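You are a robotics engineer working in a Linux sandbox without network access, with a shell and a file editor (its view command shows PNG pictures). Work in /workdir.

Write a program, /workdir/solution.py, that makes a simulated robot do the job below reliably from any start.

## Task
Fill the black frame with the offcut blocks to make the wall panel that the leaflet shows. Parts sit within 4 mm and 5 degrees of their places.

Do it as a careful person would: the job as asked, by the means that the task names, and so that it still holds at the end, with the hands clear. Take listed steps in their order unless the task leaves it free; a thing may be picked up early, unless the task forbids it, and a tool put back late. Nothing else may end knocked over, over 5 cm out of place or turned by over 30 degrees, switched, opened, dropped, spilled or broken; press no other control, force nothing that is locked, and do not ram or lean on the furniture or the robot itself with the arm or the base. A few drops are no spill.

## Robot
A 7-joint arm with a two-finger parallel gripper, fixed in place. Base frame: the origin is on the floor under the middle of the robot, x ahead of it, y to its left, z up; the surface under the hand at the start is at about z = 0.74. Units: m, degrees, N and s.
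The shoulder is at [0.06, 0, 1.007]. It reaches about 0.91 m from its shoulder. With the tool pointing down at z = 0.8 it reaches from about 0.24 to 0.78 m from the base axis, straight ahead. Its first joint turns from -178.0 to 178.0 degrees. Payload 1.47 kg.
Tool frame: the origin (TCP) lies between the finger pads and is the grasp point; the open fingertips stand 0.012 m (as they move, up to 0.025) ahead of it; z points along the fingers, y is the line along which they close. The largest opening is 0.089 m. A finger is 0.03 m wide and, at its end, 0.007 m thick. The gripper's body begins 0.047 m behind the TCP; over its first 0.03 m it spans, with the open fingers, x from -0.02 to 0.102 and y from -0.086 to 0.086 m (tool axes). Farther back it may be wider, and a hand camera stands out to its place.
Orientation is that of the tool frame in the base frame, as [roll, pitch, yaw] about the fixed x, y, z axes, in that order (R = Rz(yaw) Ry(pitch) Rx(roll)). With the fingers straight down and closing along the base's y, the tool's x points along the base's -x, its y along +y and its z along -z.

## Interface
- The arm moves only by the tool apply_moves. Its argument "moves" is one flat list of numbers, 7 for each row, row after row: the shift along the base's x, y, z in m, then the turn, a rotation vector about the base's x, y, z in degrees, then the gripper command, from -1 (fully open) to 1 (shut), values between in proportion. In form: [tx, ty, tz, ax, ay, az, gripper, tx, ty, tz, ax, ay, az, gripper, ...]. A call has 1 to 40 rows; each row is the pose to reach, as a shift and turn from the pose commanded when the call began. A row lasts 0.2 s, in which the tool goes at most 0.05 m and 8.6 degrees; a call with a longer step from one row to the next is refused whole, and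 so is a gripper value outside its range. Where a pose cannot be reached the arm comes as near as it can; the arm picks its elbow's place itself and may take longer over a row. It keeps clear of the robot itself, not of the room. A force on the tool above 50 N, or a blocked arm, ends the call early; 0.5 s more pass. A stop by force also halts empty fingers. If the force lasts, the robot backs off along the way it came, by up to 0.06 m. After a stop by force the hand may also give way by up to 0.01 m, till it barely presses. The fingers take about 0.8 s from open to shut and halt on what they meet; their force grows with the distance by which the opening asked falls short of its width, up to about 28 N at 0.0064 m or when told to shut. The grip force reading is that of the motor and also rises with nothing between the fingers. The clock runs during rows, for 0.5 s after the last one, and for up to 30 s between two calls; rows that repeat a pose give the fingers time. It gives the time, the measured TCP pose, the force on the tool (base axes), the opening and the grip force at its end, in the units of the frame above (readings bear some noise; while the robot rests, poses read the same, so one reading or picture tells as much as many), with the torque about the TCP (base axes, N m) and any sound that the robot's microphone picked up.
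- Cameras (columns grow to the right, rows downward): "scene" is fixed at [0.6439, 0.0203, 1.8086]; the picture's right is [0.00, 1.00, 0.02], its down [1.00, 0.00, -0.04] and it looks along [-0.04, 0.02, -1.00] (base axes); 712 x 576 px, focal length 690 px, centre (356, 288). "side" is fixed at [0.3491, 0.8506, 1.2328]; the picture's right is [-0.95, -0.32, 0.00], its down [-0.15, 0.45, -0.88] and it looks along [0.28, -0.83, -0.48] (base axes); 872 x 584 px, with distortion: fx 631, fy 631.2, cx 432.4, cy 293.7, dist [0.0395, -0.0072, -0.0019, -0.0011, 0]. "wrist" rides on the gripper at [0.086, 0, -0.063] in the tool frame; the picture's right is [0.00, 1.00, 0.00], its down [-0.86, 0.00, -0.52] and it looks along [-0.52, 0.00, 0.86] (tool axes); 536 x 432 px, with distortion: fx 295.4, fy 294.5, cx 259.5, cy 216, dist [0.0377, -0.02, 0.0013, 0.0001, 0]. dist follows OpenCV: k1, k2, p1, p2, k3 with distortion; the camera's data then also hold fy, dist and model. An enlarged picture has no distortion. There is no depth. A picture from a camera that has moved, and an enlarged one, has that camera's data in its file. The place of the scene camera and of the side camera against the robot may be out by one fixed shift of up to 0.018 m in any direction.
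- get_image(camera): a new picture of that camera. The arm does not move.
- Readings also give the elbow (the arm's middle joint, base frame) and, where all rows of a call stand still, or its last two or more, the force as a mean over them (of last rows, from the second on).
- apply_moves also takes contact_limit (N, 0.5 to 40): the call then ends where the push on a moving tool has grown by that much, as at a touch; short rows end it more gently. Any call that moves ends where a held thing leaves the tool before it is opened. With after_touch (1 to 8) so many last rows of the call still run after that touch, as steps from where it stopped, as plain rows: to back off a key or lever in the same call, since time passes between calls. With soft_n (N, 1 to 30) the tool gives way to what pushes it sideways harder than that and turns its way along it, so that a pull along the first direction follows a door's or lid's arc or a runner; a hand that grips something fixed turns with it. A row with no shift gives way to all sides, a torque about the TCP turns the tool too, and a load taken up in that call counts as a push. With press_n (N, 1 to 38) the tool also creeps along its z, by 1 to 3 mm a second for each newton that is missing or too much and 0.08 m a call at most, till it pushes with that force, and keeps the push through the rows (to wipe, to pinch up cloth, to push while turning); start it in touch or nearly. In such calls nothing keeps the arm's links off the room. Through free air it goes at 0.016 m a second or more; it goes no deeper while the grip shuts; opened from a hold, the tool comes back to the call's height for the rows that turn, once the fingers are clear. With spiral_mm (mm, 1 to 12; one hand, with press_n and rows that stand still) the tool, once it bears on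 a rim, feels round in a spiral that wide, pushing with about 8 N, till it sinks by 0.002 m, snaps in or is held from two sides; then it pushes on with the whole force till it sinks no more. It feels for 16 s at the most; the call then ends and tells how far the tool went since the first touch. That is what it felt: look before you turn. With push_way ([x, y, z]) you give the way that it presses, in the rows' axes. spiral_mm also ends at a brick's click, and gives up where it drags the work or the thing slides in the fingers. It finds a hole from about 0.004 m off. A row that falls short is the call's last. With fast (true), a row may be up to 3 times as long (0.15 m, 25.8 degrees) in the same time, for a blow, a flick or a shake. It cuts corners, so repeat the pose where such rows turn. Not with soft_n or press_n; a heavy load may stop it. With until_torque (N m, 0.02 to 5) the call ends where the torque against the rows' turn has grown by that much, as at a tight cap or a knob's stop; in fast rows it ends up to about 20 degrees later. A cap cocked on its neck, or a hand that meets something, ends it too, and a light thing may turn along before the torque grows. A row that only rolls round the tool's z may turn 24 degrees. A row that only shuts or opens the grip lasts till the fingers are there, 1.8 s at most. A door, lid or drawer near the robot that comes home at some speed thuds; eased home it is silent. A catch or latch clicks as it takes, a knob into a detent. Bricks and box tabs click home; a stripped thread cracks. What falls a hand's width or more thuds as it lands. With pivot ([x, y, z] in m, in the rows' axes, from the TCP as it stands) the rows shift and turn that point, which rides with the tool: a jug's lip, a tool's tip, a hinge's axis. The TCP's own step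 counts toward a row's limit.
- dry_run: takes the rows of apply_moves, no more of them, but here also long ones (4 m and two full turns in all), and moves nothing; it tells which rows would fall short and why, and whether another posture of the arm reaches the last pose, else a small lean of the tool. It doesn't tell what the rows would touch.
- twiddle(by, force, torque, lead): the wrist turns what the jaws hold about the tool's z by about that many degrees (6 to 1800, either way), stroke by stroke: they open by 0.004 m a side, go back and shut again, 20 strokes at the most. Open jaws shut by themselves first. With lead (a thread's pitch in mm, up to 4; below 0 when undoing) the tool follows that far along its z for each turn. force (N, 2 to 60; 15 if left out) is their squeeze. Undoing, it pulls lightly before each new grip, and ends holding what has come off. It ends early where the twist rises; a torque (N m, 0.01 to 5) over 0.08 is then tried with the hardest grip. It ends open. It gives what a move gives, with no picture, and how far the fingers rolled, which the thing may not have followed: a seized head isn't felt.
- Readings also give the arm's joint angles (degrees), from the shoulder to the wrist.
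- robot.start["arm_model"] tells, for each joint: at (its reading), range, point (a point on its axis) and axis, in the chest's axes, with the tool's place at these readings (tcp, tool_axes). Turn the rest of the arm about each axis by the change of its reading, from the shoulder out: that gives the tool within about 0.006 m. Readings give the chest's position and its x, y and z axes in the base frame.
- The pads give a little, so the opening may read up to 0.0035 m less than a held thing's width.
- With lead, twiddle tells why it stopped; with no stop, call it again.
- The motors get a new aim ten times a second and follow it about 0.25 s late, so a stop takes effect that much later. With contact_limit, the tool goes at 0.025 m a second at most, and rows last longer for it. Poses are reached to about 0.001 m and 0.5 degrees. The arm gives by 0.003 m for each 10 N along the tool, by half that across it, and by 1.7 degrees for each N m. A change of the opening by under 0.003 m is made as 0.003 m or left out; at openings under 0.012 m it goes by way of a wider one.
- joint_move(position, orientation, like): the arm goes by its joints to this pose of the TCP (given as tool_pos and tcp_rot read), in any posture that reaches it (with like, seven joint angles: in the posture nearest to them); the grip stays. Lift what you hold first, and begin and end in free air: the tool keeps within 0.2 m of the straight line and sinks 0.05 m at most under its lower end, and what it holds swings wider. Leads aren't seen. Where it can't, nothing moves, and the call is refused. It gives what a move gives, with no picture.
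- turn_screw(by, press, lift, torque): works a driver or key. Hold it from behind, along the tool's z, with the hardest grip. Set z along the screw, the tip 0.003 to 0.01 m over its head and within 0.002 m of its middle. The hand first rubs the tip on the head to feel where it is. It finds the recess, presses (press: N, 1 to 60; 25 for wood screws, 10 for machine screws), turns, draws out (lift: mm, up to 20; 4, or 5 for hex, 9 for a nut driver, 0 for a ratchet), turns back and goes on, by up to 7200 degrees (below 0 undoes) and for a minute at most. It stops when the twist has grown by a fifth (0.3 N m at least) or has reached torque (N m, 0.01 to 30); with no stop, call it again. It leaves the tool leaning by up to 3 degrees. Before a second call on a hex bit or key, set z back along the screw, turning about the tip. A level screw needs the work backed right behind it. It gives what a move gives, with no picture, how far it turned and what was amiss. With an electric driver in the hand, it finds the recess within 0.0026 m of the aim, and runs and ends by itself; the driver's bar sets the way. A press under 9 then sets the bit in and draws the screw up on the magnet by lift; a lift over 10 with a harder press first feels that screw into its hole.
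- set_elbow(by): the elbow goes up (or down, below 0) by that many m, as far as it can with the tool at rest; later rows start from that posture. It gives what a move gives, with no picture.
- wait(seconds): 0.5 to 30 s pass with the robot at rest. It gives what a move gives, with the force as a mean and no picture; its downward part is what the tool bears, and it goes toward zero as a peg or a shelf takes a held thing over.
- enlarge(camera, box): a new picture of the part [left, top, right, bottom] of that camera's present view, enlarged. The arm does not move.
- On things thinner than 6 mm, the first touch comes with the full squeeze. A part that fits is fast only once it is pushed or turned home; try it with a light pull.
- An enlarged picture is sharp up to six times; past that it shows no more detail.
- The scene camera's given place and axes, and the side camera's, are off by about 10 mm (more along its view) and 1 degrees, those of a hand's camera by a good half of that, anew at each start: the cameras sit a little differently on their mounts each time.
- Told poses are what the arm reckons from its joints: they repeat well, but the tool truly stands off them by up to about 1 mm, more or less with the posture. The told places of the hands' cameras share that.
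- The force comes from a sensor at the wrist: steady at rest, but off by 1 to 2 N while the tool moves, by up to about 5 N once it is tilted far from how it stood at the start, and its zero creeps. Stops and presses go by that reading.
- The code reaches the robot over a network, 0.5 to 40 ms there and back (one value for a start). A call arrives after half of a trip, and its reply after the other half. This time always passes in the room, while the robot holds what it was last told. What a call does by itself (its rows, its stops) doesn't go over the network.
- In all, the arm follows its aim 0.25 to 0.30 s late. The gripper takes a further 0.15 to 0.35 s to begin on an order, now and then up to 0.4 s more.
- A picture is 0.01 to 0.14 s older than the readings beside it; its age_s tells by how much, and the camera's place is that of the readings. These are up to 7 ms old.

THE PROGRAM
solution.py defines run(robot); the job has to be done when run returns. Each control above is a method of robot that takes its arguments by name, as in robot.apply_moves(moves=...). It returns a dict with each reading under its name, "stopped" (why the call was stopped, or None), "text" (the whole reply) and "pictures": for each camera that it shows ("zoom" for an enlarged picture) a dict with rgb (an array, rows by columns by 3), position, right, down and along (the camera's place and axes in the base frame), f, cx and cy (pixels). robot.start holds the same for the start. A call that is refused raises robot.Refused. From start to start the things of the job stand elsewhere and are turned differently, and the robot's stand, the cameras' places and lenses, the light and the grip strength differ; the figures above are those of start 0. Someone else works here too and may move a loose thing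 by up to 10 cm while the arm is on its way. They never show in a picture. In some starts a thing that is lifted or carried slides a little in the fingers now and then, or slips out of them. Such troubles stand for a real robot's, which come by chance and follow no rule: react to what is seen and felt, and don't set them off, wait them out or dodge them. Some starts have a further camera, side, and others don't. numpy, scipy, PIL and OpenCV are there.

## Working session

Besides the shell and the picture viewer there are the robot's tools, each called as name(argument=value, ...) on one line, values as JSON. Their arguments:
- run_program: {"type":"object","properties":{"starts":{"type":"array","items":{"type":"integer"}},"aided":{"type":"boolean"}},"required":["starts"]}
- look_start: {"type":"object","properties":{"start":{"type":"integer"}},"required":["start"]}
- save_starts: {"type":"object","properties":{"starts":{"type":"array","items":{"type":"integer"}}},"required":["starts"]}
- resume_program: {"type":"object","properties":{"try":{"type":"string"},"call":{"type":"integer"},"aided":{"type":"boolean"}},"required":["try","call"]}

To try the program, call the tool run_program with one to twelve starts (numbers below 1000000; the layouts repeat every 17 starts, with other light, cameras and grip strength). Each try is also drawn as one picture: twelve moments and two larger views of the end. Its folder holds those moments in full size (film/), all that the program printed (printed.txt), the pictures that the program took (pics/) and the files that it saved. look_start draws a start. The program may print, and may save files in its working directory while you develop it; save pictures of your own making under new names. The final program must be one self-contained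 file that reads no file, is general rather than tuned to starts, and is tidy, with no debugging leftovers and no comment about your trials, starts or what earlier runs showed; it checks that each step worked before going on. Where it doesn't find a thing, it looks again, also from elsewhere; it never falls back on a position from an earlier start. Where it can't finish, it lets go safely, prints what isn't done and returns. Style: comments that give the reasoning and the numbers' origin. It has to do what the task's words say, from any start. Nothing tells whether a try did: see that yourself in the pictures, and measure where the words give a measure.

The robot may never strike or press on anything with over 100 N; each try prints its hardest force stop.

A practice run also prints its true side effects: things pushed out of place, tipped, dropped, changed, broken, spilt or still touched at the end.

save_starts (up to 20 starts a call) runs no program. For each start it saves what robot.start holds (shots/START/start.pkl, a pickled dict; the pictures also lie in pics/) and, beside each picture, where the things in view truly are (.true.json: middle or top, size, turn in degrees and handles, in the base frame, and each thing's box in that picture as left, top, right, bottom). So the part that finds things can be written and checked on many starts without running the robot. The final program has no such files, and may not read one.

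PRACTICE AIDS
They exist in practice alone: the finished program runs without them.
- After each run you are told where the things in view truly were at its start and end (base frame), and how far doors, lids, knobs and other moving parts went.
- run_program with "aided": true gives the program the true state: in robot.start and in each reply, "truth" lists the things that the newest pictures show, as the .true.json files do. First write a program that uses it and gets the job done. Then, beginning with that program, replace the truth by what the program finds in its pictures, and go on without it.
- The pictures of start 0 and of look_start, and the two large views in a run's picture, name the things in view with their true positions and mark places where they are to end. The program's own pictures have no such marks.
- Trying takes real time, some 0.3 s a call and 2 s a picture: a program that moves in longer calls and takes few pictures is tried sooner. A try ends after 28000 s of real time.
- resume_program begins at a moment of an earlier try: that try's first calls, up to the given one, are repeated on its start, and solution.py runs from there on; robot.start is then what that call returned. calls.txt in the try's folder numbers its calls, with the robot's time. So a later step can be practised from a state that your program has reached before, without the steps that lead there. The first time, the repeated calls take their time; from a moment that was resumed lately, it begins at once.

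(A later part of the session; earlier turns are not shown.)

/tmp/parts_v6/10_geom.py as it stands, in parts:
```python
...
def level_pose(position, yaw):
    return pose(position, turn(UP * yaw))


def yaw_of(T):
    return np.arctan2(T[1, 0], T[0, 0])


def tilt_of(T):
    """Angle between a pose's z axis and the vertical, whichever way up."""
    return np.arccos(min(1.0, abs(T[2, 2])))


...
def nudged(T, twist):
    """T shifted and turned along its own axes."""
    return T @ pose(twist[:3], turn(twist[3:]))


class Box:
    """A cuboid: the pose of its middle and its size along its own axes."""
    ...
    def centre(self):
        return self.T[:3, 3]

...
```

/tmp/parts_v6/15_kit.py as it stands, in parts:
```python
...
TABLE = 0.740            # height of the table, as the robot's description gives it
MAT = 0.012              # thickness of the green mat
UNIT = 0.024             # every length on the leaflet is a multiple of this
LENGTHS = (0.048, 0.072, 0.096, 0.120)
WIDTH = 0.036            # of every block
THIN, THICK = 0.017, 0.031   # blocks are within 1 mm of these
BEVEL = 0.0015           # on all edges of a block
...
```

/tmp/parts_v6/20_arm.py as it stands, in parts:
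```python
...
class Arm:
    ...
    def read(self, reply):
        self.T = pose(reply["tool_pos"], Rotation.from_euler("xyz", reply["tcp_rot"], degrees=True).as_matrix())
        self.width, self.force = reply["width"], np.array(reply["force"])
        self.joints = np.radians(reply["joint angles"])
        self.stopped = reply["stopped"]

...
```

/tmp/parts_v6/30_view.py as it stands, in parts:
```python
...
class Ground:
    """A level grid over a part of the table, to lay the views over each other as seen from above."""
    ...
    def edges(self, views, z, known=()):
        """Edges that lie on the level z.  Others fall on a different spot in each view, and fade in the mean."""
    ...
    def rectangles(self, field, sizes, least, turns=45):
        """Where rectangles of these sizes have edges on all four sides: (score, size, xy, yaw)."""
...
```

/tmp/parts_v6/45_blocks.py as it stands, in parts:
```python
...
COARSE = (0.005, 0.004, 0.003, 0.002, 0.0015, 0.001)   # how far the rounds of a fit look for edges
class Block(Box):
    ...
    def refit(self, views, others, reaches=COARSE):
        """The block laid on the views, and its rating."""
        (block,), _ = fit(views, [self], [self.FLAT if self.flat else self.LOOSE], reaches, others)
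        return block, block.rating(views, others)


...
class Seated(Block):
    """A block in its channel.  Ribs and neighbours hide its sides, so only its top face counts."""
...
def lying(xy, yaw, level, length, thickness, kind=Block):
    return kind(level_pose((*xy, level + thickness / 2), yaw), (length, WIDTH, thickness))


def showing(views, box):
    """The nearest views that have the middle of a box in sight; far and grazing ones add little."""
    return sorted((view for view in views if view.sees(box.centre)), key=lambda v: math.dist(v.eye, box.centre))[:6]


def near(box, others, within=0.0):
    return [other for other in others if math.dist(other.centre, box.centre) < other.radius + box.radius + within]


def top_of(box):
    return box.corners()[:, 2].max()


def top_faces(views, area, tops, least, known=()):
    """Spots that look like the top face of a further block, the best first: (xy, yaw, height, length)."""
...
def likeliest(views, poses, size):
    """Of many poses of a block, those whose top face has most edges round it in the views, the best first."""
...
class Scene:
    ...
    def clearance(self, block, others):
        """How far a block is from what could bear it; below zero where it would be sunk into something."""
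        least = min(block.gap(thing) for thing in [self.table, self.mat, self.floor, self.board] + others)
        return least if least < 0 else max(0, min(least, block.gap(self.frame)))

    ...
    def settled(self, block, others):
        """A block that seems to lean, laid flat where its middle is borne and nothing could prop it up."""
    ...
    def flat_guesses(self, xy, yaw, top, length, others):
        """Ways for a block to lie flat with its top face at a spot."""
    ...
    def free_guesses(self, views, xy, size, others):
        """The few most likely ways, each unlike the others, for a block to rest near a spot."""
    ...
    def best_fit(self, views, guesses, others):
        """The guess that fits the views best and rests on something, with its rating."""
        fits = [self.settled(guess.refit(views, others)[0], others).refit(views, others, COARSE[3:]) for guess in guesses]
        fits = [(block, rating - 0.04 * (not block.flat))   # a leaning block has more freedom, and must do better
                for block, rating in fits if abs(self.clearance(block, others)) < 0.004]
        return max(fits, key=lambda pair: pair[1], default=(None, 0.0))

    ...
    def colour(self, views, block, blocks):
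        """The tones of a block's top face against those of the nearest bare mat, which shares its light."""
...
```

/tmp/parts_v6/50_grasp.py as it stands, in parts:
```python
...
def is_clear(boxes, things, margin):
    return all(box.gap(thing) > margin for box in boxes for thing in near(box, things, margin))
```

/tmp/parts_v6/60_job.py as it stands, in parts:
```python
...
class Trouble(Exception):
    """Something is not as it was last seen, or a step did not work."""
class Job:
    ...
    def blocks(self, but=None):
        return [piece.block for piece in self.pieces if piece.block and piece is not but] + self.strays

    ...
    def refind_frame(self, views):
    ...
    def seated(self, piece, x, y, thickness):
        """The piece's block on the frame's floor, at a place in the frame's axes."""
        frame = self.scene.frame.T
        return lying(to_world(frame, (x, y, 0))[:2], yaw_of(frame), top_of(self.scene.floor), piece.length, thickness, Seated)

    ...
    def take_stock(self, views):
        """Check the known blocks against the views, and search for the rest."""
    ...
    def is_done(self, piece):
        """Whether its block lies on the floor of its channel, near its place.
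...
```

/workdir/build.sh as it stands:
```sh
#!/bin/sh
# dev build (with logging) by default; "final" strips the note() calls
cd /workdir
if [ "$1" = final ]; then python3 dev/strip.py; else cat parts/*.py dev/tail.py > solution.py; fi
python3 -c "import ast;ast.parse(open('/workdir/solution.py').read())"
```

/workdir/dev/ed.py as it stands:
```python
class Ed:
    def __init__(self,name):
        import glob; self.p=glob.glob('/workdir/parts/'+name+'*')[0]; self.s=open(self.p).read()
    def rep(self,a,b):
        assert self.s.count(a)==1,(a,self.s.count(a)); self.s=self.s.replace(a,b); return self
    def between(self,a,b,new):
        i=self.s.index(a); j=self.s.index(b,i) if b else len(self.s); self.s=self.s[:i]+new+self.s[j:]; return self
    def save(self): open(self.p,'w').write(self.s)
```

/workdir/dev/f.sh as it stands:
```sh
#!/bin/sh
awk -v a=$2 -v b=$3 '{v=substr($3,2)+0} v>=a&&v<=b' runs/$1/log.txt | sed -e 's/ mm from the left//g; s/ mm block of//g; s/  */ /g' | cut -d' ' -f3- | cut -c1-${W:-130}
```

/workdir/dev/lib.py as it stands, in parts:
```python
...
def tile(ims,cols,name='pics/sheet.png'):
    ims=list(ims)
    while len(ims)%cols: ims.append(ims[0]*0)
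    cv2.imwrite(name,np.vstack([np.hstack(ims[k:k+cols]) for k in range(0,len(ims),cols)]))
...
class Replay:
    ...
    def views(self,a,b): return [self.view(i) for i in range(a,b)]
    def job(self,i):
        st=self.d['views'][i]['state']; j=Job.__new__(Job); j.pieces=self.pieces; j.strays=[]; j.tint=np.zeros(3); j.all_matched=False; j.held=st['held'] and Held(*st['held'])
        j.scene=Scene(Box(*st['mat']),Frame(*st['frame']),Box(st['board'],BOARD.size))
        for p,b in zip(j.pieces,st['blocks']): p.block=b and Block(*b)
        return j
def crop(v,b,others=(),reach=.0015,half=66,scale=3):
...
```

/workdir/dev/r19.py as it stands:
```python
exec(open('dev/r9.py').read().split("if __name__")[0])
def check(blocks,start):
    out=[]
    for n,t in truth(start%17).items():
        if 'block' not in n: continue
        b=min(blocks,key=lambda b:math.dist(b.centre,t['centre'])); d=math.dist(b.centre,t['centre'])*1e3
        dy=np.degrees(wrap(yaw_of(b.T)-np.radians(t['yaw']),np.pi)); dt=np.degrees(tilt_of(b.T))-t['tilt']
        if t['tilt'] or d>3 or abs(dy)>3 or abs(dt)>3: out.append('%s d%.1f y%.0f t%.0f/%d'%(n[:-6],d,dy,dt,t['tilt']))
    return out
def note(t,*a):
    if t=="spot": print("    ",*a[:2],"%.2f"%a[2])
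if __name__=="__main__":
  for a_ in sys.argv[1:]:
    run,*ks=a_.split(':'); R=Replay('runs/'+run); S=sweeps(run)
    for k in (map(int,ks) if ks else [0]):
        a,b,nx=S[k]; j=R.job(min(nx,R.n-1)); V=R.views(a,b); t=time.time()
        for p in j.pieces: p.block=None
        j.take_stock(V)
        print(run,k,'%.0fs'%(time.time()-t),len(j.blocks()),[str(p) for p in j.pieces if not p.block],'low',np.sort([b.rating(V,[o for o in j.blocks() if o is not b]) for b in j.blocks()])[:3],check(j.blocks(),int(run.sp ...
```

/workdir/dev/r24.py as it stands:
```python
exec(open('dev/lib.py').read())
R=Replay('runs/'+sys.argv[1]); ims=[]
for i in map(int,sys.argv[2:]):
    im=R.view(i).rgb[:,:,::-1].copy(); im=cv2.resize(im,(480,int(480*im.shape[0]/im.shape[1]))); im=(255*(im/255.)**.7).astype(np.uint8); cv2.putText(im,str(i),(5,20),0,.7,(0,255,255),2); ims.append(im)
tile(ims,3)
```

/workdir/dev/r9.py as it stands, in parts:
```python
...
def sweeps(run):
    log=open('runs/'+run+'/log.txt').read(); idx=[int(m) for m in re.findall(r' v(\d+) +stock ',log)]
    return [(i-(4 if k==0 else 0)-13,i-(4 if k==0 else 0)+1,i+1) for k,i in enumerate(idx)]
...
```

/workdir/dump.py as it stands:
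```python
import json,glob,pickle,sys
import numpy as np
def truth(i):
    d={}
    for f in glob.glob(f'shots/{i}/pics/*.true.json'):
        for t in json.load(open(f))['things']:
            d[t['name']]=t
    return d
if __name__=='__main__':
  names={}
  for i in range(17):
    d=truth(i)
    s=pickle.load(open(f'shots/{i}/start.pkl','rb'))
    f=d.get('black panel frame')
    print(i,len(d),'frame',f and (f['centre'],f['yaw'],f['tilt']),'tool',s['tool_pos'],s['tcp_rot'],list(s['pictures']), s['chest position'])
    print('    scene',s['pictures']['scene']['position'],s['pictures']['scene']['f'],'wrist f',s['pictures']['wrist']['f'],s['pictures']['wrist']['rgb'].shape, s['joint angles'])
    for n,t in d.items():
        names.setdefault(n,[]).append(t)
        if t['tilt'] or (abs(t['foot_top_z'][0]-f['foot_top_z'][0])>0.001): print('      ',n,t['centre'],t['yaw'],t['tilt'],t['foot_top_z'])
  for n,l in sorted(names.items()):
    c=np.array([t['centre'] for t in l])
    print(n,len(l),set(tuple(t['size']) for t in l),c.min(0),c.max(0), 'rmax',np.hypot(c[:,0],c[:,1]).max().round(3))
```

```bash
cd /workdir; cat > /tmp/e.py <<'E'
import sys; sys.path.insert(0,'dev')
from ed import Ed
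e=Ed('45_blocks')
e.between('def top_faces(','def likeliest(','''def top_faces(views, area, tops, least, known=(), below=np.inf):
    """Spots that look like the top face of a further block, the best first: (xy, yaw, height, length).

    Known blocks are blanked out, since their edges would mislead, unless they end so far below the level.
    """
    ground, spots = Ground(*area, 0.002), []
    sizes = [(length - BEVEL, WIDTH - BEVEL) for length in LENGTHS]
    for top in tops:
        field = ground.edges(views, top, [block for block in known if top_of(block) > top - below])
        spots += [(score, xy, yaw, top, size[0] + BEVEL) for score, size, xy, yaw in ground.rectangles(field, sizes, least)]
    return [spot[1:] for spot in sorted(spots, key=lambda spot: -spot[0])]


''')
e.between('    def best_fit(','    def colour(','''    def best_fit(self, views, guesses, others):
        """The guess that fits the views best and rests on something, with its rating."""
        fits = []
        for guess in guesses:
            block, rating = guess.refit(views, others)
            flat = self.settled(block, others)
            # A leaning block has more freedom and must do better, the more so if nothing seems to prop it up.
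            fits.append((block, rating - 0.04 * (not block.flat) - 0.12 * (flat is not block)))
            if flat is not block:
                fits.append(flat.refit(views, others, COARSE[3:]))
        fits = [(block, rating) for block, rating in fits if abs(self.clearance(block, others)) < 0.004]
        return max(fits, key=lambda pair: pair[1], default=(None, 0.0))

    def search(self, views, known, wanted):
        """Further blocks of the wanted sizes.

        First those that plainly lie flat; then, at greater cost, those that lean beside the known
        ones; and last those that lean on top of them, as a dropped block may.
        """
        tops = TABLE + THIN + 0.013 * np.arange(6 if known else 3)
        found, unsure, wanted = [], [], list(wanted)

        def accept(block):
            size = next((size for size in wanted if np.allclose(size, block.size, atol=0.005)), None)
            if size and is_clear([block], known + found, -0.003):
                wanted.remove(size)
                found.append(block)

        tried = []
        for tries, below, least, sure in ((0, 0.008, 0.3, 0.7), (20, np.inf, 0.1, 0.6), (40, 0.008, 0.1, 0.6)):
            for xy, yaw, top, length in top_faces(views, self.area, tops, least, known + found, below) if wanted else ():
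                core = lying(xy, yaw, top - 0.008, length, 0.004)
                others = near(core, known + found, 0.08)
                if not wanted or len(showing(views, core)) < 2 or not is_clear([core], others + [self.board, self.floor], -0.003):
                    continue
                if not tries:
                    guesses = self.flat_guesses(xy, yaw, top, length, others)
                elif len(tried) < tries and all(math.dist(xy, other) > 0.015 for other in tried):
                    guesses = [guess for size in sorted(set(wanted)) for guess in self.free_guesses(views, xy, np.array(size), others)]
                    tried.append(xy)
                else:
                    continue
                block, rating = self.best_fit(views, guesses, others)
                note("spot", len(tried), xy, rating) if tries else None
                if rating > sure:
                    accept(block)
                elif rating > 0.4:   # a grey block in the shade may show little more
                    unsure.append((block, rating))
        for block, _ in sorted(unsure, key=lambda pair: -pair[1]):
            accept(block)
        return found

''')
e.save()
E
python3 /tmp/e.py
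cat > dev/r38.py <<'E'
# take_stock with the state as it was at a survey:  RUN:lastview
exec(open('dev/lib.py').read())
np.set_printoptions(precision=3)
VERB=False
def note(t,*a):
    if t=="spot" and (a[2]>.35 or VERB): print("    spot",*a[:2],"%.2f"%a[2])
    if t=="known" and a[2]<.5: print("    known",a[0],"%.2f"%a[2],a[3])
for a_ in sys.argv[1:]:
    run,*ks=a_.split(':'); R=Replay('runs/'+run)
    for k in map(int,ks):
        j=R.job(k); V=R.views(k-13,k+1); t=time.time()
        j.refind_frame(V)
        for p in j.pieces:
            if j.is_done(p): p.block=Seated(p.block.T,p.block.size)
        before=[p.block for p in j.pieces]
        j.take_stock(V)
        print(run,k,'%.0fs'%(time.time()-t),len(j.blocks()),'missing',[str(p) for p in j.pieces if not p.block])
        for p,b in zip(j.pieces,before):
            if p.block and (b is None or math.dist(b.centre,p.block.centre)>.004): print('   new',p,p.block.centre,'tilt %.0f yaw %.0f r %.2f'%(np.degrees(tilt_of(p.block.T)),np.degrees(yaw_of(p.block.T)),p.block.rating(V,j.blocks(but=p))))
E
(python3 dev/r38.py 019_start29:136:150:164 > /tmp/a.txt 2>&1 &) ; python3 dev/r38.py 019_start34:63:81:184:225; cat /tmp/a.txt
```

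```text
    known the thick 48 mm block of row 2, 240 mm from the left 0.41 True
    spot 1 [0.833 0.276] 0.55
    spot 8 [0.851 0.266] 0.55
    spot 20 [ 0.691 -0.136] 0.36
    spot 22 [ 0.699 -0.184] 0.37
    spot 37 [ 0.695 -0.2  ] 0.37
019_start34 63 57s 19 missing []
   new the thick 48 mm block of row 2, 240 mm from the left [0.828 0.272 0.762] tilt 16 yaw 162 r 0.71
   new the thin 96 mm block of row 3, 192 mm from the left [0.687 0.266 0.76 ] tilt 0 yaw 89 r 0.81
    known the thin 120 mm block of row 3, 0 mm from the left 0.49 True
    spot 1 [0.663 0.124] 0.48
    spot 2 [ 0.661 -0.074] 0.37
    spot 3 [0.833 0.274] 0.59
    spot 7 [0.661 0.044] 0.40
    spot 9 [0.661 0.096] 0.48
    spot 12 [0.663 0.152] 0.37
    spot 18 [0.817 0.274] 0.59
    spot 21 [0.511 0.252] 0.39
    spot 23 [ 0.695 -0.188] 0.36
    spot 29 [0.657 0.018] 0.39
    spot 38 [0.517 0.226] 0.35
019_start34 81 286s 18 missing ['the thin 96 mm block of row 3, 192 mm from the left']
   new the thick 48 mm block of row 2, 240 mm from the left [0.828 0.272 0.763] tilt 15 yaw 161 r 0.75
   new the thin 120 mm block of row 3, 0 mm from the left [0.662 0.116 0.785] tilt 1 yaw 90 r 0.52
    known the thick 48 mm block of row 2, 240 mm from the left 0.33 True
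    spot 1 [0.833 0.276] 0.57
    spot 20 [0.851 0.266] 0.57
    spot 21 [0.699 0.114] 0.62
019_start34 184 68s 19 missing []
   new the thick 48 mm block of row 2, 0 mm from the left [0.701 0.113 0.776] tilt 0 yaw 89 r 0.62
   new the thick 48 mm block of row 2, 240 mm from the left [0.828 0.272 0.762] tilt 16 yaw 161 r 0.73
    spot 1 [0.833 0.276] 0.56
    spot 6 [0.851 0.266] 0.57
    spot 23 [ 0.589 -0.074] 0.35
    spot 25 [ 0.693 -0.26 ] 0.37
    spot 38 [ 0.737 -0.106] 0.41
    spot 39 [0.589 0.13 ] 0.35
019_start34 225 125s 19 missing []
   new the thick 48 mm block of row 2, 240 mm from the left [0.828 0.272 0.762] tilt 15 yaw 162 r 0.73
   new the thin 72 mm block of row 3, 120 mm from the left [ 0.74  -0.087  0.787] tilt 0 yaw 90 r 0.41
```

```bash
cd /workdir; cat /tmp/a.txt; python3 dev/r24.py 019_start34 70 72 77 214 216 223; dev/f.sh 019_start34 198 225
```

```text
1148 v198 candidate 0.52 [660.73 30.3 760. ]
1148 v198 candidate 0.27 [709.63 30.18 760. ]
1148 v198 candidate 0.15 [568.84 30.31 760. ]
1148 v198 candidate 0.17 [616.73 30.36 760. ]
1148 v198 candidate 0.024 [622.69 298.11 760. ]
1148 v198 candidate 0.062 [ 601.51 -237.53 760. ]
1148 v198 spot 1 [0.83 0.27] 0.41
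1148 v198 spot 2 [ 0.84 -0.03] 0.000
1148 v198 spot 3 [ 0.84 -0.11] 0.000
1148 v198 spot 4 [ 0.73 -0.12] 0.25
1148 v198 spot 5 [0.85 0.06] 0.000
1148 v198 spot 6 [0.85 0.27] 0.41
1148 v198 spot 7 [ 0.84 -0.07] 0.000
1148 v198 spot 8 [0.7 0.11] 0.67
1148 v198 spot 9 [ 0.78 -0.34] 0.23
1148 v198 spot 10 [ 0.83 -0.09] 0.000
1148 v198 spot 11 [0.72 0.08] 0.30
1148 v198 spot 12 [ 0.77 -0.33] 0.22
1148 v198 spot 13 [0.85 0.15] 0.000
1148 v198 spot 14 [0.82 0.25] 0.26
1148 v198 spot 15 [0.71 0.12] 0.33
1148 v198 spot 16 [0.74 0.45] 0.17
1148 v198 spot 17 [0.51 0.5 ] 0.16
1148 v198 spot 18 [0.77 0.03] 0.20
1148 v198 spot 19 [0.84 0.3 ] 0.28
1148 v198 spot 20 [0.84 0.03] 0.000
1148 v198 colours [0.05 0.04 0.01 0.03 0.05 0.06 0.02 0.02 0.04 0.02 0.04 0.04 0.04 0.02 0.03 0.02 0.03 0.03 0.01]
1148 v198 stock mount [-0.16 4.33 13.25 -8.25 0.26 -0.35] frame [660.72 30.4 760. ] -90.07 [313.45 221.45 16. ] missing [] strays 
1148 v198 lay the thick 48 row 2, 0 -1
1188 v199 look 0.81 d [0.65 0.26 0.03] [0. 0. 0.02] t31.1
1193 v199 held 0.036 0.000 [-0.34 0. 29.56]
1195 v200 in hand 0.81 0.23 d [ 0.74 -0.23 0.54] [ 0. -0.08 0. ] t31.1
1195 v200 frame 0.89 [0.23 0.42 3.34] d [-0.78 -0.45 -0.19] [ 0. -0. -0.05] t16.0
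1201 v200 down 0.31 [-1.2 0.6 4.3] [-0.09 -0.96 0.44]
1205 v201 frame 0.85 [0.21 0.4 2.94] d [ 0.21 0.12 -0.14] [ 0. -0. 0.03] t16.0
1205 v201 placed 0.92 [1.67 0.47] -0.029
1205 v201 lay the thick 120 row 2, 48 -1.00
1210 v202 look 0.76 d [0.42 0.17 0. ] [-0. 0. 0.02] t32.0
1216 v202 held 0.036 0.49 [-1.11 0. 19.89]
1218 v203 in hand 0.79 0.50 d [ 1.62 -0.5 2.6 ] [ 0. 0.02 -0. ] t32.0
1220 v204 in hand 0.73 0.86 d [-0.74 -0.43 0.14] [-0. 0.13 -0. ] t32.0
1225 v204 aside 0.77 [ 730.68 -195.56 768. ]
1228 v204 lay the thick 120 row 2, 48 -1.00
1230 v205 look 0.67 d [-1.67 -0.41 0. ] [0. 0. 0.02] t32.0
1236 v205 held 0.036 0.000 [-0.36 0. 28.7 ]
1240 v206 in hand 0.76 0.52 d [ 1.22 -0.52 0.82] [-0. -0.14 -0. ] t32.0
1240 v206 frame 0.93 [1. 0.33 4.4 ] d [ 0. -0.31 -0.1 ] [-0. -0. 0.04] t16.0
1240 v206 neighbour 0.69 d [-0.02 0.12 0. ] [-0. -0. 0.01] t31.1
1246 v206 pushed 6.15 [ 0.3 -0.2 -1. ] [ 5.79 0.37 10.12]
1248 v206 down 0.48 [-1.3 -0.1 4.3] [ 5.79 -0.63 0.62]
1251 v207 frame 0.87 [0.82 0.37 4.89] d [ 0.33 0.34 -0.21] [ 0. -0. 0.02] t16.0
1251 v207 placed 0.88 [-0.77 0.13] 0.088
1251 v207 lay the thick 72 row 2, 168 -1.00
1255 v208 look 0.81 d [ 0.37 -0.11 0. ] [0. 0. 0.25] t30.7
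1261 v208 held 0.036 0.000 [-0.22 0. 28.77]
1265 v209 in hand 0.85 0.77 d [ 1.01 -0.77 0.76] [-0. -0.53 -0. ] t30.7
1265 v209 frame 0.91 [1. 0.35 4.5 ] d [ 0. -0.06 -0.23] [0. 0. 0.02] t16.0
1265 v209 neighbour 0.69 d [-0.53 0.04 0. ] [-0. -0. 0.02] t32.0
1270 v209 pushed 3.50 [-0.1 0.3 -0.2] [3.79 0.06 9.65]
1272 v209 down 0.72 [-1.9 0.5 4.2] [ 2.78 -0.34 0.96]
1276 v210 frame 0.87 [0.63 0.31 4.63] d [ 0.26 0.01 -0.18] [ 0. -0. 0.04] t16.0
1276 v210 placed 0.80 [-0.56 0.46] -0.018
1276 v210 lay the thick 48 row 2, 240 -1.00
1280 v211 look 0.41 d [ 1.16 0.51 -0.11] [ 0. -0. -0.95] t31.7
1280 v211 TROUBLE the thick 48 row 2, 240 is no longer where it was
1323 v225 candidate 0.43 [660.59 30.38 760. ]
1323 v225 candidate 0.23 [706.99 30.39 760. ]
1323 v225 candidate 0.16 [562.95 30.38 760. ]
1323 v225 candidate 0.13 [613.87 30.41 760. ]
1323 v225 candidate 0.029 [623.16 298.27 760. ]
1323 v225 candidate 0.030 [ 655.87 -237.43 760. ]
1323 v225 spot 1 [0.83 0.28] 0.40
1323 v225 spot 2 [ 0.84 -0.03] 0.000
1323 v225 spot 3 [ 0.84 -0.11] 0.000
1323 v225 spot 4 [ 0.47 -0.16] 0.19
1323 v225 spot 5 [0.54 0.44] 0.15
1323 v225 spot 6 [0.85 0.27] 0.40
1323 v225 spot 7 [ 0.51 -0.48] 0.13
1323 v225 spot 8 [0.57 0.51] 0.14
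1323 v225 spot 9 [ 0.46 -0.17] 0.19
1323 v225 spot 10 [0.46 0.35] 0.13
1323 v225 spot 11 [0.46 0.38] 0.12
1323 v225 spot 12 [0.43 0.18] 0.25
1323 v225 spot 13 [ 0.82 -0.18] 0.000
1323 v225 spot 14 [0.56 0.44] 0.17
1323 v225 spot 15 [0.56 0.52] 0.14
1323 v225 spot 16 [ 0.44 -0.29] 0.17
1323 v225 spot 17 [ 0.78 -0.33] 0.18
1323 v225 spot 18 [ 0.53 -0.48] 0.11
1323 v225 spot 19 [0.82 0.25] 0.27
1323 v225 spot 20 [ 0.63 -0.42] 0.16
1323 v225 colours [0.05 0.03 0.01 0.03 0.03 0.03 0.04 0.05 0.03 0.04 0.05 0.04 0.02 0.03 0.02 0.03 0.03 0.02]
1323 v225 stock mount [-0.16 4.33 13.25 -8.25 0.26 -0.35] frame [660.72 30.48 760. ] -90.04 [313.45 221.45 16. ] missing ['the thi
1323 v225 TROUBLE the thick 48 row 2, 240 is not to be seen
```

View /workdir/pics/sheet.png

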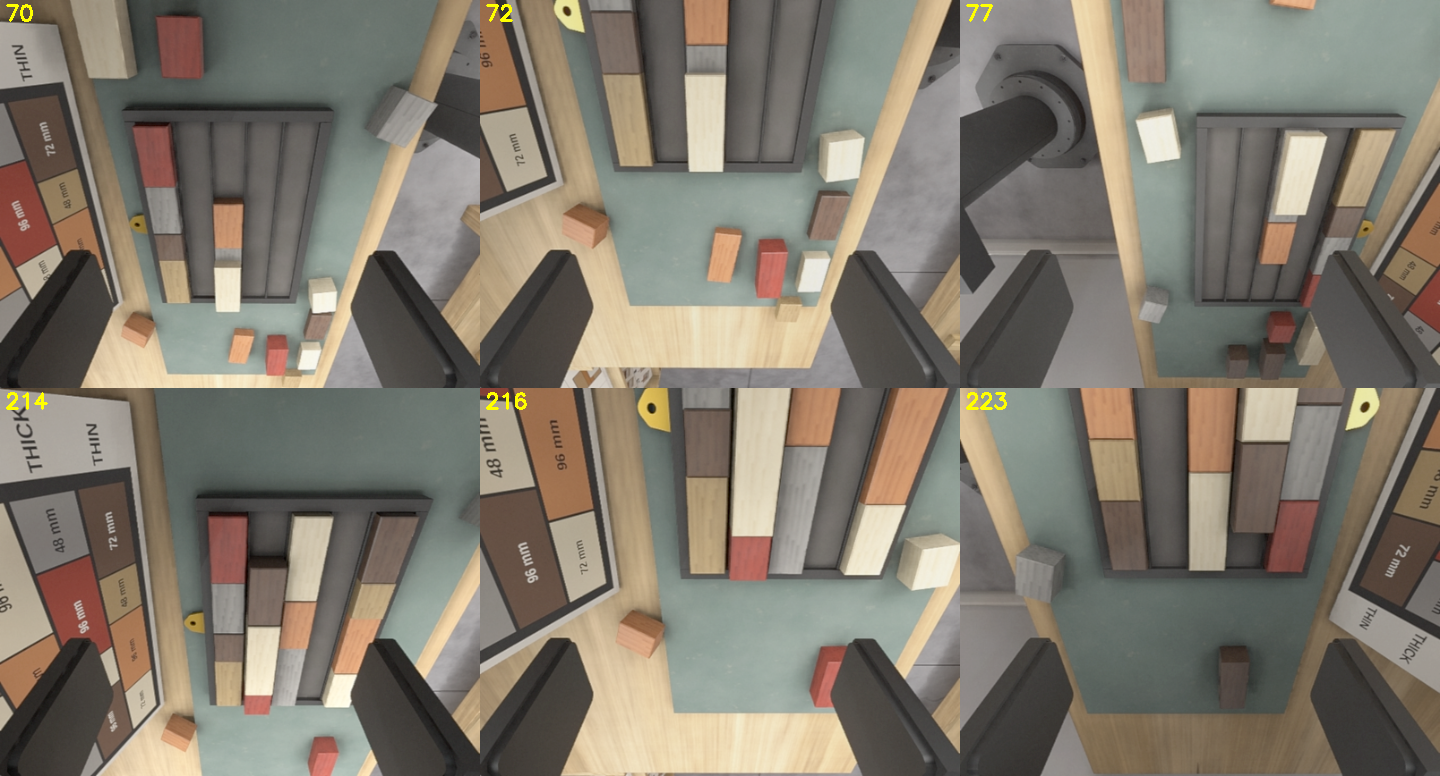

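```bash
cd /workdir; cat /tmp/a.txt; cat > dev/r38.py <<'E'
# take_stock with the state as it was at a survey:  RUN:lastview
exec(open('dev/r9.py').read().split("if __name__")[0])
np.set_printoptions(precision=3)
VERB=False
def note(t,*a):
    if t=="spot" and (a[2]>.4 or VERB): print("    spot",*a[:2],"%.2f"%a[2])
    if t=="known" and (a[2]<.5 or a[3]) and a[1]<.5: print("    known",a[0],"%.2f"%a[2],a[3])
def tint_of(R,run):
    a,b,nx=sweeps(run)[0]; j=R.job(nx); V=R.views(a,b)
    P=[p for p in j.pieces if p.block]
    return np.mean([j.scene.colour(V,p.block,j.blocks())-p.colour for p in P],axis=0)
def state(R,run,k):
    tint=tint_of(R,run); j=R.job(k); V=R.views(k-13,k+1); j.tint=tint; j.all_matched=True
    j.refind_frame(V)
    for p in j.pieces:
        if j.is_done(p): p.block=Seated(p.block.T,p.block.size)
    return j,V
if __name__=='__main__':
  for a_ in sys.argv[1:]:
    run,*ks=a_.split(':'); R=Replay('runs/'+run)
    for k in map(int,ks):
        j,V=state(R,run,k); t=time.time()
        before=[p.block for p in j.pieces]
        j.take_stock(V)
        print(run,k,'%.0fs'%(time.time()-t),len(j.blocks()),'missing',[str(p) for p in j.pieces if not p.block],flush=True)
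        for p,b in zip(j.pieces,before):
            if p.block and (b is None or math.dist(b.centre,p.block.centre)>.004): print('   new',p,p.block.centre,'tilt %.0f yaw %.0f r %.2f'%(np.degrees(tilt_of(p.block.T)),np.degrees(yaw_of(p.block.T)),p.block.rating(V,j.blocks(but=p))))
E
python3 dev/r38.py 019_start34:81:225; cat /tmp/a.txt
```

```text
    known the thin 120 mm block of row 3, 0 mm from the left 0.49 False
    spot 2 [0.833 0.274] 0.59
    spot 12 [0.817 0.274] 0.59
    spot 15 [0.841 0.26 ] 0.58
019_start34 81 71s 19 missing []
   new the thick 48 mm block of row 2, 240 mm from the left [0.828 0.272 0.763] tilt 15 yaw 161 r 0.75
   new the thin 96 mm block of row 3, 192 mm from the left [0.662 0.127 0.786] tilt 0 yaw 90 r 0.70
    spot 1 [0.833 0.276] 0.56
    spot 6 [0.851 0.266] 0.57
019_start34 225 68s 19 missing []
   new the thick 48 mm block of row 2, 240 mm from the left [0.828 0.272 0.762] tilt 15 yaw 162 r 0.73
    spot 1 [0.436 0.016] 0.41
    spot 2 [0.436 0.038] 0.36
    spot 12 [0.418 0.008] 0.46
    spot 13 [0.436 0.086] 0.37
    spot 16 [0.28  0.426] 0.36
    spot 17 [0.438 0.116] 0.44
    spot 20 [0.418 0.08 ] 0.39
    spot 22 [ 0.588 -0.112] 0.41
    spot 23 [ 0.554 -0.162] 0.37
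    spot 30 [ 0.588 -0.08 ] 0.38
019_start29 136 190s 17 missing ['the thick 72 mm block of row 2, 168 mm from the left', 'the thick 48 mm block of row 4, 96 mm from the left']
    spot 1 [0.436 0.016] 0.51
    spot 2 [0.432 0.034] 0.38
    spot 4 [ 0.446 -0.046] 0.36
    spot 5 [ 0.44 -0.01] 0.51
    spot 23 [ 0.548 -0.158] 0.38
    spot 26 [ 0.546 -0.128] 0.39
    spot 27 [ 0.544 -0.092] 0.35
    spot 29 [ 0.472 -0.16 ] 0.38
    spot 30 [ 0.558 -0.176] 0.36
    spot 38 [ 0.564 -0.154] 0.39
019_start29 150 235s 17 missing ['the thin 72 mm block of row 1, 144 mm from the left', 'the thick 48 mm block of row 4, 96 mm from the left']
    spot 1 [0.436 0.016] 0.54
    spot 2 [0.434 0.032] 0.40
    spot 5 [ 0.444 -0.006] 0.59
    spot 9 [0.422 0.078] 0.37
    spot 18 [0.428 0.096] 0.42
    spot 20 [ 0.564 -0.16 ] 0.39
    spot 22 [ 0.548 -0.156] 0.39
    spot 24 [0.544 0.118] 0.40
    spot 25 [ 0.474 -0.156] 0.37
    spot 26 [0.546 0.102] 0.41
    spot 30 [ 0.546 -0.112] 0.38
    spot 32 [ 0.586 -0.144] 0.37
    spot 38 [ 0.472 -0.088] 0.41
019_start29 164 219s 18 missing ['the thin 48 mm block of row 1, 96 mm from the left', 'the thick 48 mm block of row 4, 96 mm from the left']
   new the thick 48 mm block of row 2, 0 mm from the left [ 0.47  -0.069  0.807] tilt 0 yaw 91 r 0.41
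```

```bash
cd /workdir; pgrep -af r38; python3 dev/r24.py 019_start29 125 126 127 132 133 134
```

```text
(no output)
```

View /workdir/pics/sheet.png

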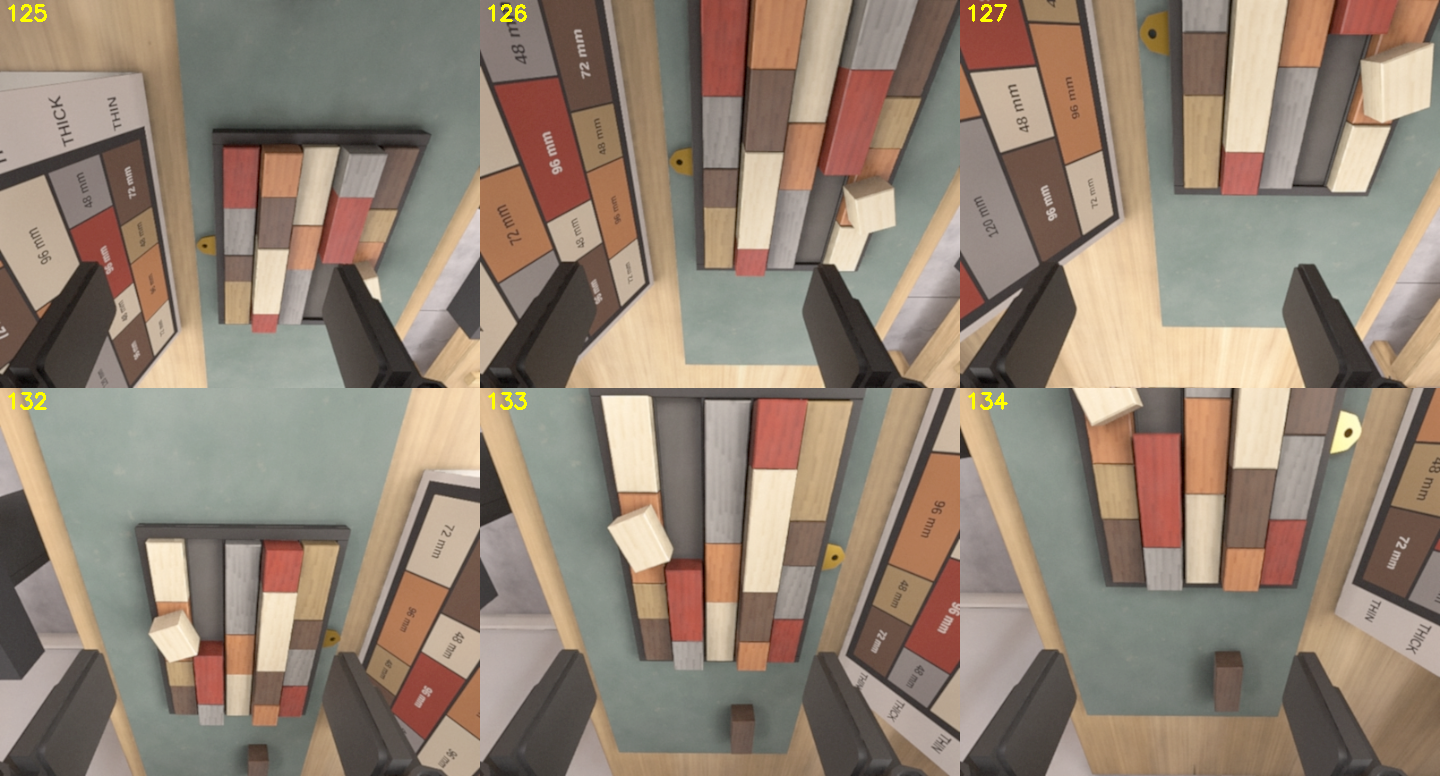

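```bash
cd /workdir; ls runs/019_start29; grep -i "maple" runs/019_start29/*.txt | head -5 | cut -c1-300; cat > dev/r39.py <<'E'
exec(open('dev/r38.py').read().split("if __name__=='__main__':\n  for a_")[0])
run='019_start29'; R=Replay('runs/'+run); ims=[]
for k in (136,150,164):
    j,V=state(R,run,k); o=j.blocks(); lvl=top_of(j.pieces[16].block)
    for size in ((.048,.036,.031),(.048,.031,.036)):
        res=[]
        for yaw in np.radians(np.arange(60,130,8)):
            for dx in (-.003,.003):
                b=Box(level_pose((.434+dx,.013,lvl+size[2]/2),yaw),size)
                class B2(Block):
                    def changed(self,step): return type(self)(nudged(self.T,step[:6]),self.size)
                res.append(B2(b.T,b.size).refit(V,o))
        b,r=max(res,key=lambda x:x[1]); print(k,size,b.centre,'yaw %.0f r %.2f'%(np.degrees(yaw_of(b.T)),r))
        if k==136: ims+=[crop(v,b,o,half=60,scale=3) for v in showing(V,b)[:4]]
    for xy in [(.436,.016)]:
        for g in j.scene.free_guesses(V,np.array(xy),np.array(j.pieces[12].size),near(b,o,.08)):
            b,r=g.refit(V,o); print('    guess',g.centre,'t%.0f y%.0f'%(np.degrees(tilt_of(g.T)),np.degrees(yaw_of(g.T))),'->',b.centre,'t%.0f y%.0f r%.2f'%(np.degrees(tilt_of(b.T)),np.degrees(yaw_of(b.T)),r),'cl %.1f'%(j.scene.clearance(b,o)*1e3))
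tile(ims,4)
E
python3 dev/r39.py
```

```text
calls.txt
film
film.png
log.txt
pics
printed.txt
solution.py
views.pkl
136 (0.048, 0.036, 0.031) [0.435 0.015 0.793] yaw 112 r 0.60
136 (0.048, 0.031, 0.036) [0.438 0.016 0.796] yaw 112 r 0.45
    guess [0.436 0.016 0.793] t0 y107 -> [0.435 0.015 0.793] t0 y112 r0.63 cl 0.0
    guess [0.436 0.012 0.795] t7 y107 -> [0.434 0.015 0.792] t1 y111 r0.64 cl -2.2
    guess [0.436 0.016 0.793] t0 y119 -> [0.435 0.015 0.793] t0 y112 r0.63 cl 0.0
    guess [0.436 0.016 0.796] t7 y108 -> [0.434 0.014 0.792] t0 y111 r0.65 cl -2.0
150 (0.048, 0.036, 0.031) [0.435 0.014 0.793] yaw 112 r 0.65
150 (0.048, 0.031, 0.036) [0.435 0.015 0.796] yaw 120 r 0.43
    guess [0.436 0.016 0.793] t0 y107 -> [0.435 0.014 0.793] t0 y112 r0.67 cl 0.0
    guess [0.436 0.016 0.793] t0 y119 -> [0.435 0.014 0.793] t0 y112 r0.67 cl 0.0
    guess [0.436 0.016 0.796] t7 y119 -> [0.435 0.014 0.792] t0 y112 r0.66 cl -1.2
    guess [0.436 0.016 0.796] t7 y107 -> [0.435 0.014 0.792] t0 y112 r0.65 cl -1.2
164 (0.048, 0.036, 0.031) [0.435 0.015 0.793] yaw 112 r 0.64
164 (0.048, 0.031, 0.036) [0.434 0.016 0.796] yaw 122 r 0.36
    guess [0.436 0.016 0.793] t0 y107 -> [0.435 0.015 0.793] t0 y112 r0.64 cl 0.0
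    guess [0.436 0.016 0.793] t0 y119 -> [0.435 0.015 0.793] t0 y112 r0.65 cl 0.0
    guess [0.436 0.016 0.796] t7 y119 -> [0.435 0.014 0.792] t1 y112 r0.64 cl -1.8
    guess [0.436 0.016 0.796] t7 y108 -> [0.435 0.014 0.792] t1 y112 r0.64 cl -1.6
```

View /workdir/pics/sheet.png

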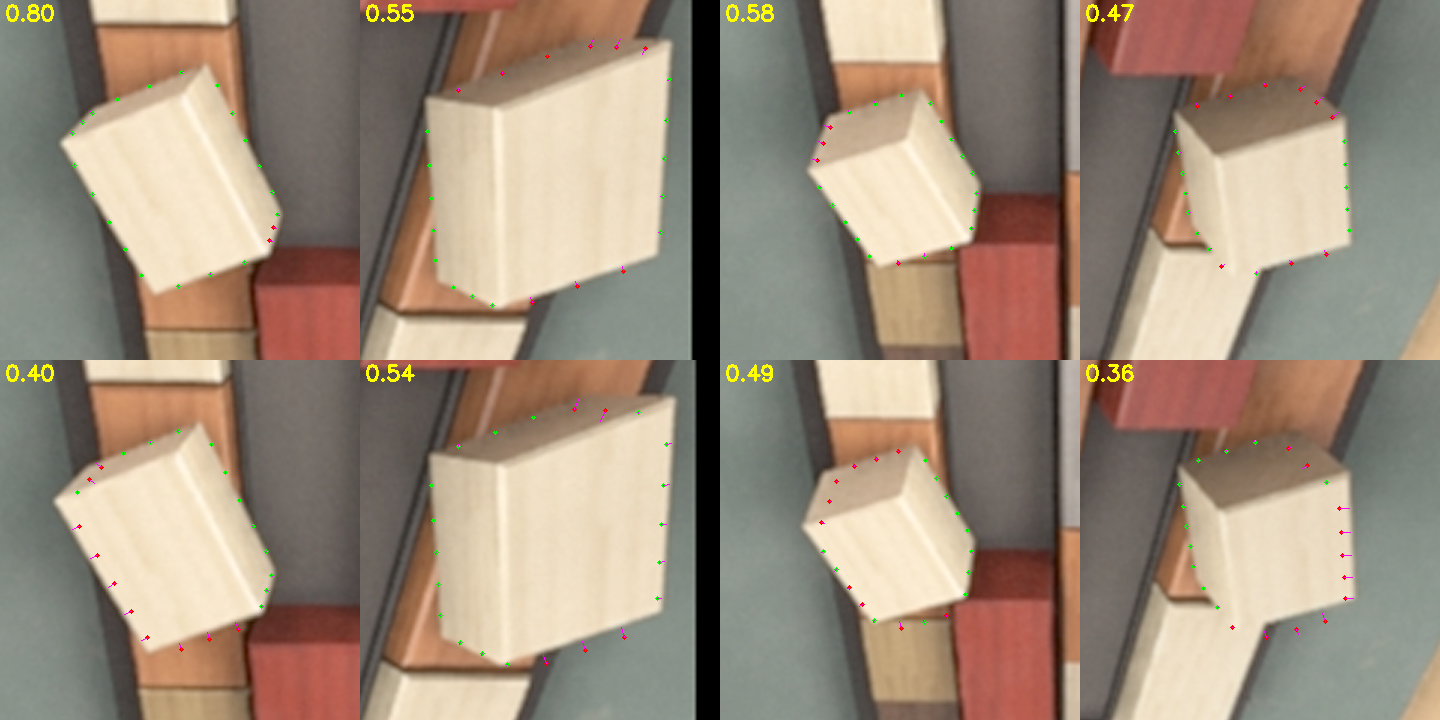

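```bash
cd /workdir; (timeout 550 python3 dev/r38.py 019_start29:136:178 > /tmp/a.txt 2>&1 &) ; timeout 550 python3 dev/r38.py 019_start29:150:164; sleep 5; cat /tmp/a.txt
```

```text
    spot 21 [0.436 0.016] 0.67
019_start29 150 32s 19 missing []
   new the thick 48 mm block of row 4, 96 mm from the left [0.435 0.014 0.793] tilt 0 yaw 112 r 0.67
    spot 21 [0.436 0.016] 0.65
019_start29 164 33s 19 missing []
   new the thick 48 mm block of row 4, 96 mm from the left [0.435 0.015 0.793] tilt 0 yaw 112 r 0.65
    spot 21 [0.438 0.016] 0.63
019_start29 136 29s 19 missing []
   new the thick 48 mm block of row 4, 96 mm from the left [0.435 0.015 0.793] tilt 0 yaw 112 r 0.63
    spot 21 [0.436 0.018] 0.63
019_start29 178 31s 19 missing []
   new the thick 48 mm block of row 4, 96 mm from the left [0.435 0.015 0.793] tilt 0 yaw 112 r 0.63
```

```bash
cd /workdir; cat > /tmp/e.py <<'E'
import sys; sys.path.insert(0,'dev')
from ed import Ed
e=Ed('45_blocks')
e.between('    def search(','    def colour(','''    def search(self, views, known, wanted, hidden=()):
        """Further blocks of the wanted sizes.

        First those that plainly lie flat; then, at greater cost, those that lean beside the known
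        ones; and last those that have dropped on top of known or hidden ones.
        """
        tops = TABLE + THIN + 0.013 * np.arange(6 if known else 3)
        found, unsure, wanted, tried = [], [], list(wanted), []

        def accept(block):
            size = next((size for size in wanted if np.allclose(size, block.size, atol=0.005)), None)
            if size and is_clear([block], known + found, -0.003):
                wanted.remove(size)
                found.append(block)

        for tries, below, bearers in ((0, 0.008, []), (20, np.inf, []), (40, 0.008, list(hidden))):
            least, sure = (0.1, 0.6) if tries else (0.3, 0.7)
            for xy, yaw, top, length in top_faces(views, self.area, tops, least, known + found, below) if wanted else ():
                core = lying(xy, yaw, top - 0.008, length, 0.004)
                others = near(core, known + found + bearers, 0.08)
                if not wanted or len(showing(views, core)) < 2 or not is_clear([core], others + [self.board, self.floor], -0.003):
                    continue
                if not tries:
                    guesses = self.flat_guesses(xy, yaw, top, length, others)
                elif len(tried) < tries and all(math.dist(xy, other) > 0.015 for other in tried):
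                    guesses = [guess for size in sorted(set(wanted)) for guess in self.free_guesses(views, xy, np.array(size), others)]
                    tried.append(xy)
                else:
                    continue
                block, rating = self.best_fit(views, guesses, others)
                note("spot", len(tried), xy, rating) if tries else None
                # A grey block in the shade may rate little over 0.4; so may the joints of laid rows, seen as one on top.
                if rating > sure:
                    accept(block)
                elif rating > 0.5 or (rating > 0.4 and block.centre[2] < TABLE + MAT + THICK):
                    unsure.append((block, rating))
        for block, _ in sorted(unsure, key=lambda pair: -pair[1]):
            accept(block)
        return found

''').save()
e=Ed('42_leaflet')
e.rep("        self.length, self.block = units * UNIT, None\n","        self.length, self.block, self.was_laid = units * UNIT, None, False\n").save()
e=Ed('60_job')
e.rep('''        blocks = self.blocks()
        blocks += self.scene.search(views, blocks, [piece.size for piece in self.pieces if piece.block is None])
''','''        blocks, missing = self.blocks(), [piece for piece in self.pieces if piece.block is None]
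        hidden = [self.seated(piece, piece.x, piece.y, piece.size[2]) for piece in missing if piece.was_laid]
        blocks += self.scene.search(views, blocks, [piece.size for piece in missing], hidden)
''')
e.rep('''            raise Trouble(f"{piece} did not stay in its place")
''','''            raise Trouble(f"{piece} did not stay in its place")
        piece.was_laid = True
''').save()
E
python3 /tmp/e.py; (timeout 550 python3 dev/r19.py 019_start34 018_start29 018_start33 2>&1 | grep -v '^    ' > /tmp/a.txt &) ; timeout 550 python3 dev/r19.py 017_start44 016_start30 012_start20 012_start21 015_start26 | grep -v '^    '; sleep 5; cat /tmp/a.txt
```

```text
017_start44 0 18s 19 [] low [0.7 0.7 0.7] ['longest thin grey d2.0 y0 t1/20', 'short thick grey d1.4 y1 t-1/21']
016_start30 0 9s 19 [] low [0.73 0.74 0.74] ['short thick grey d0.7 y-0 t0/19']
012_start20 0 12s 19 [] low [0.71 0.73 0.73] ['longest thin grey d1.2 y-0 t2/28']
012_start21 0 151s 19 [] low [0.52 0.66 0.67] ['short thick maple d1.4 y-0 t0/22']
015_start26 0 21s 19 [] low [0.67 0.68 0.7 ] []
```

```bash
cd /workdir; sleep 45; cat /tmp/a.txt; pgrep -af r19; ./build.sh; cp -r parts /tmp/parts_v7
```

```text
019_start34 0 156s 19 [] low [0.57 0.72 0.74] ['short thick cherry d0.9 y-0 t-2/17']
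018_start29 0 124s 19 [] low [0.55 0.62 0.71] []
018_start33 0 130s 19 [] low [0.55 0.67 0.69] []
```

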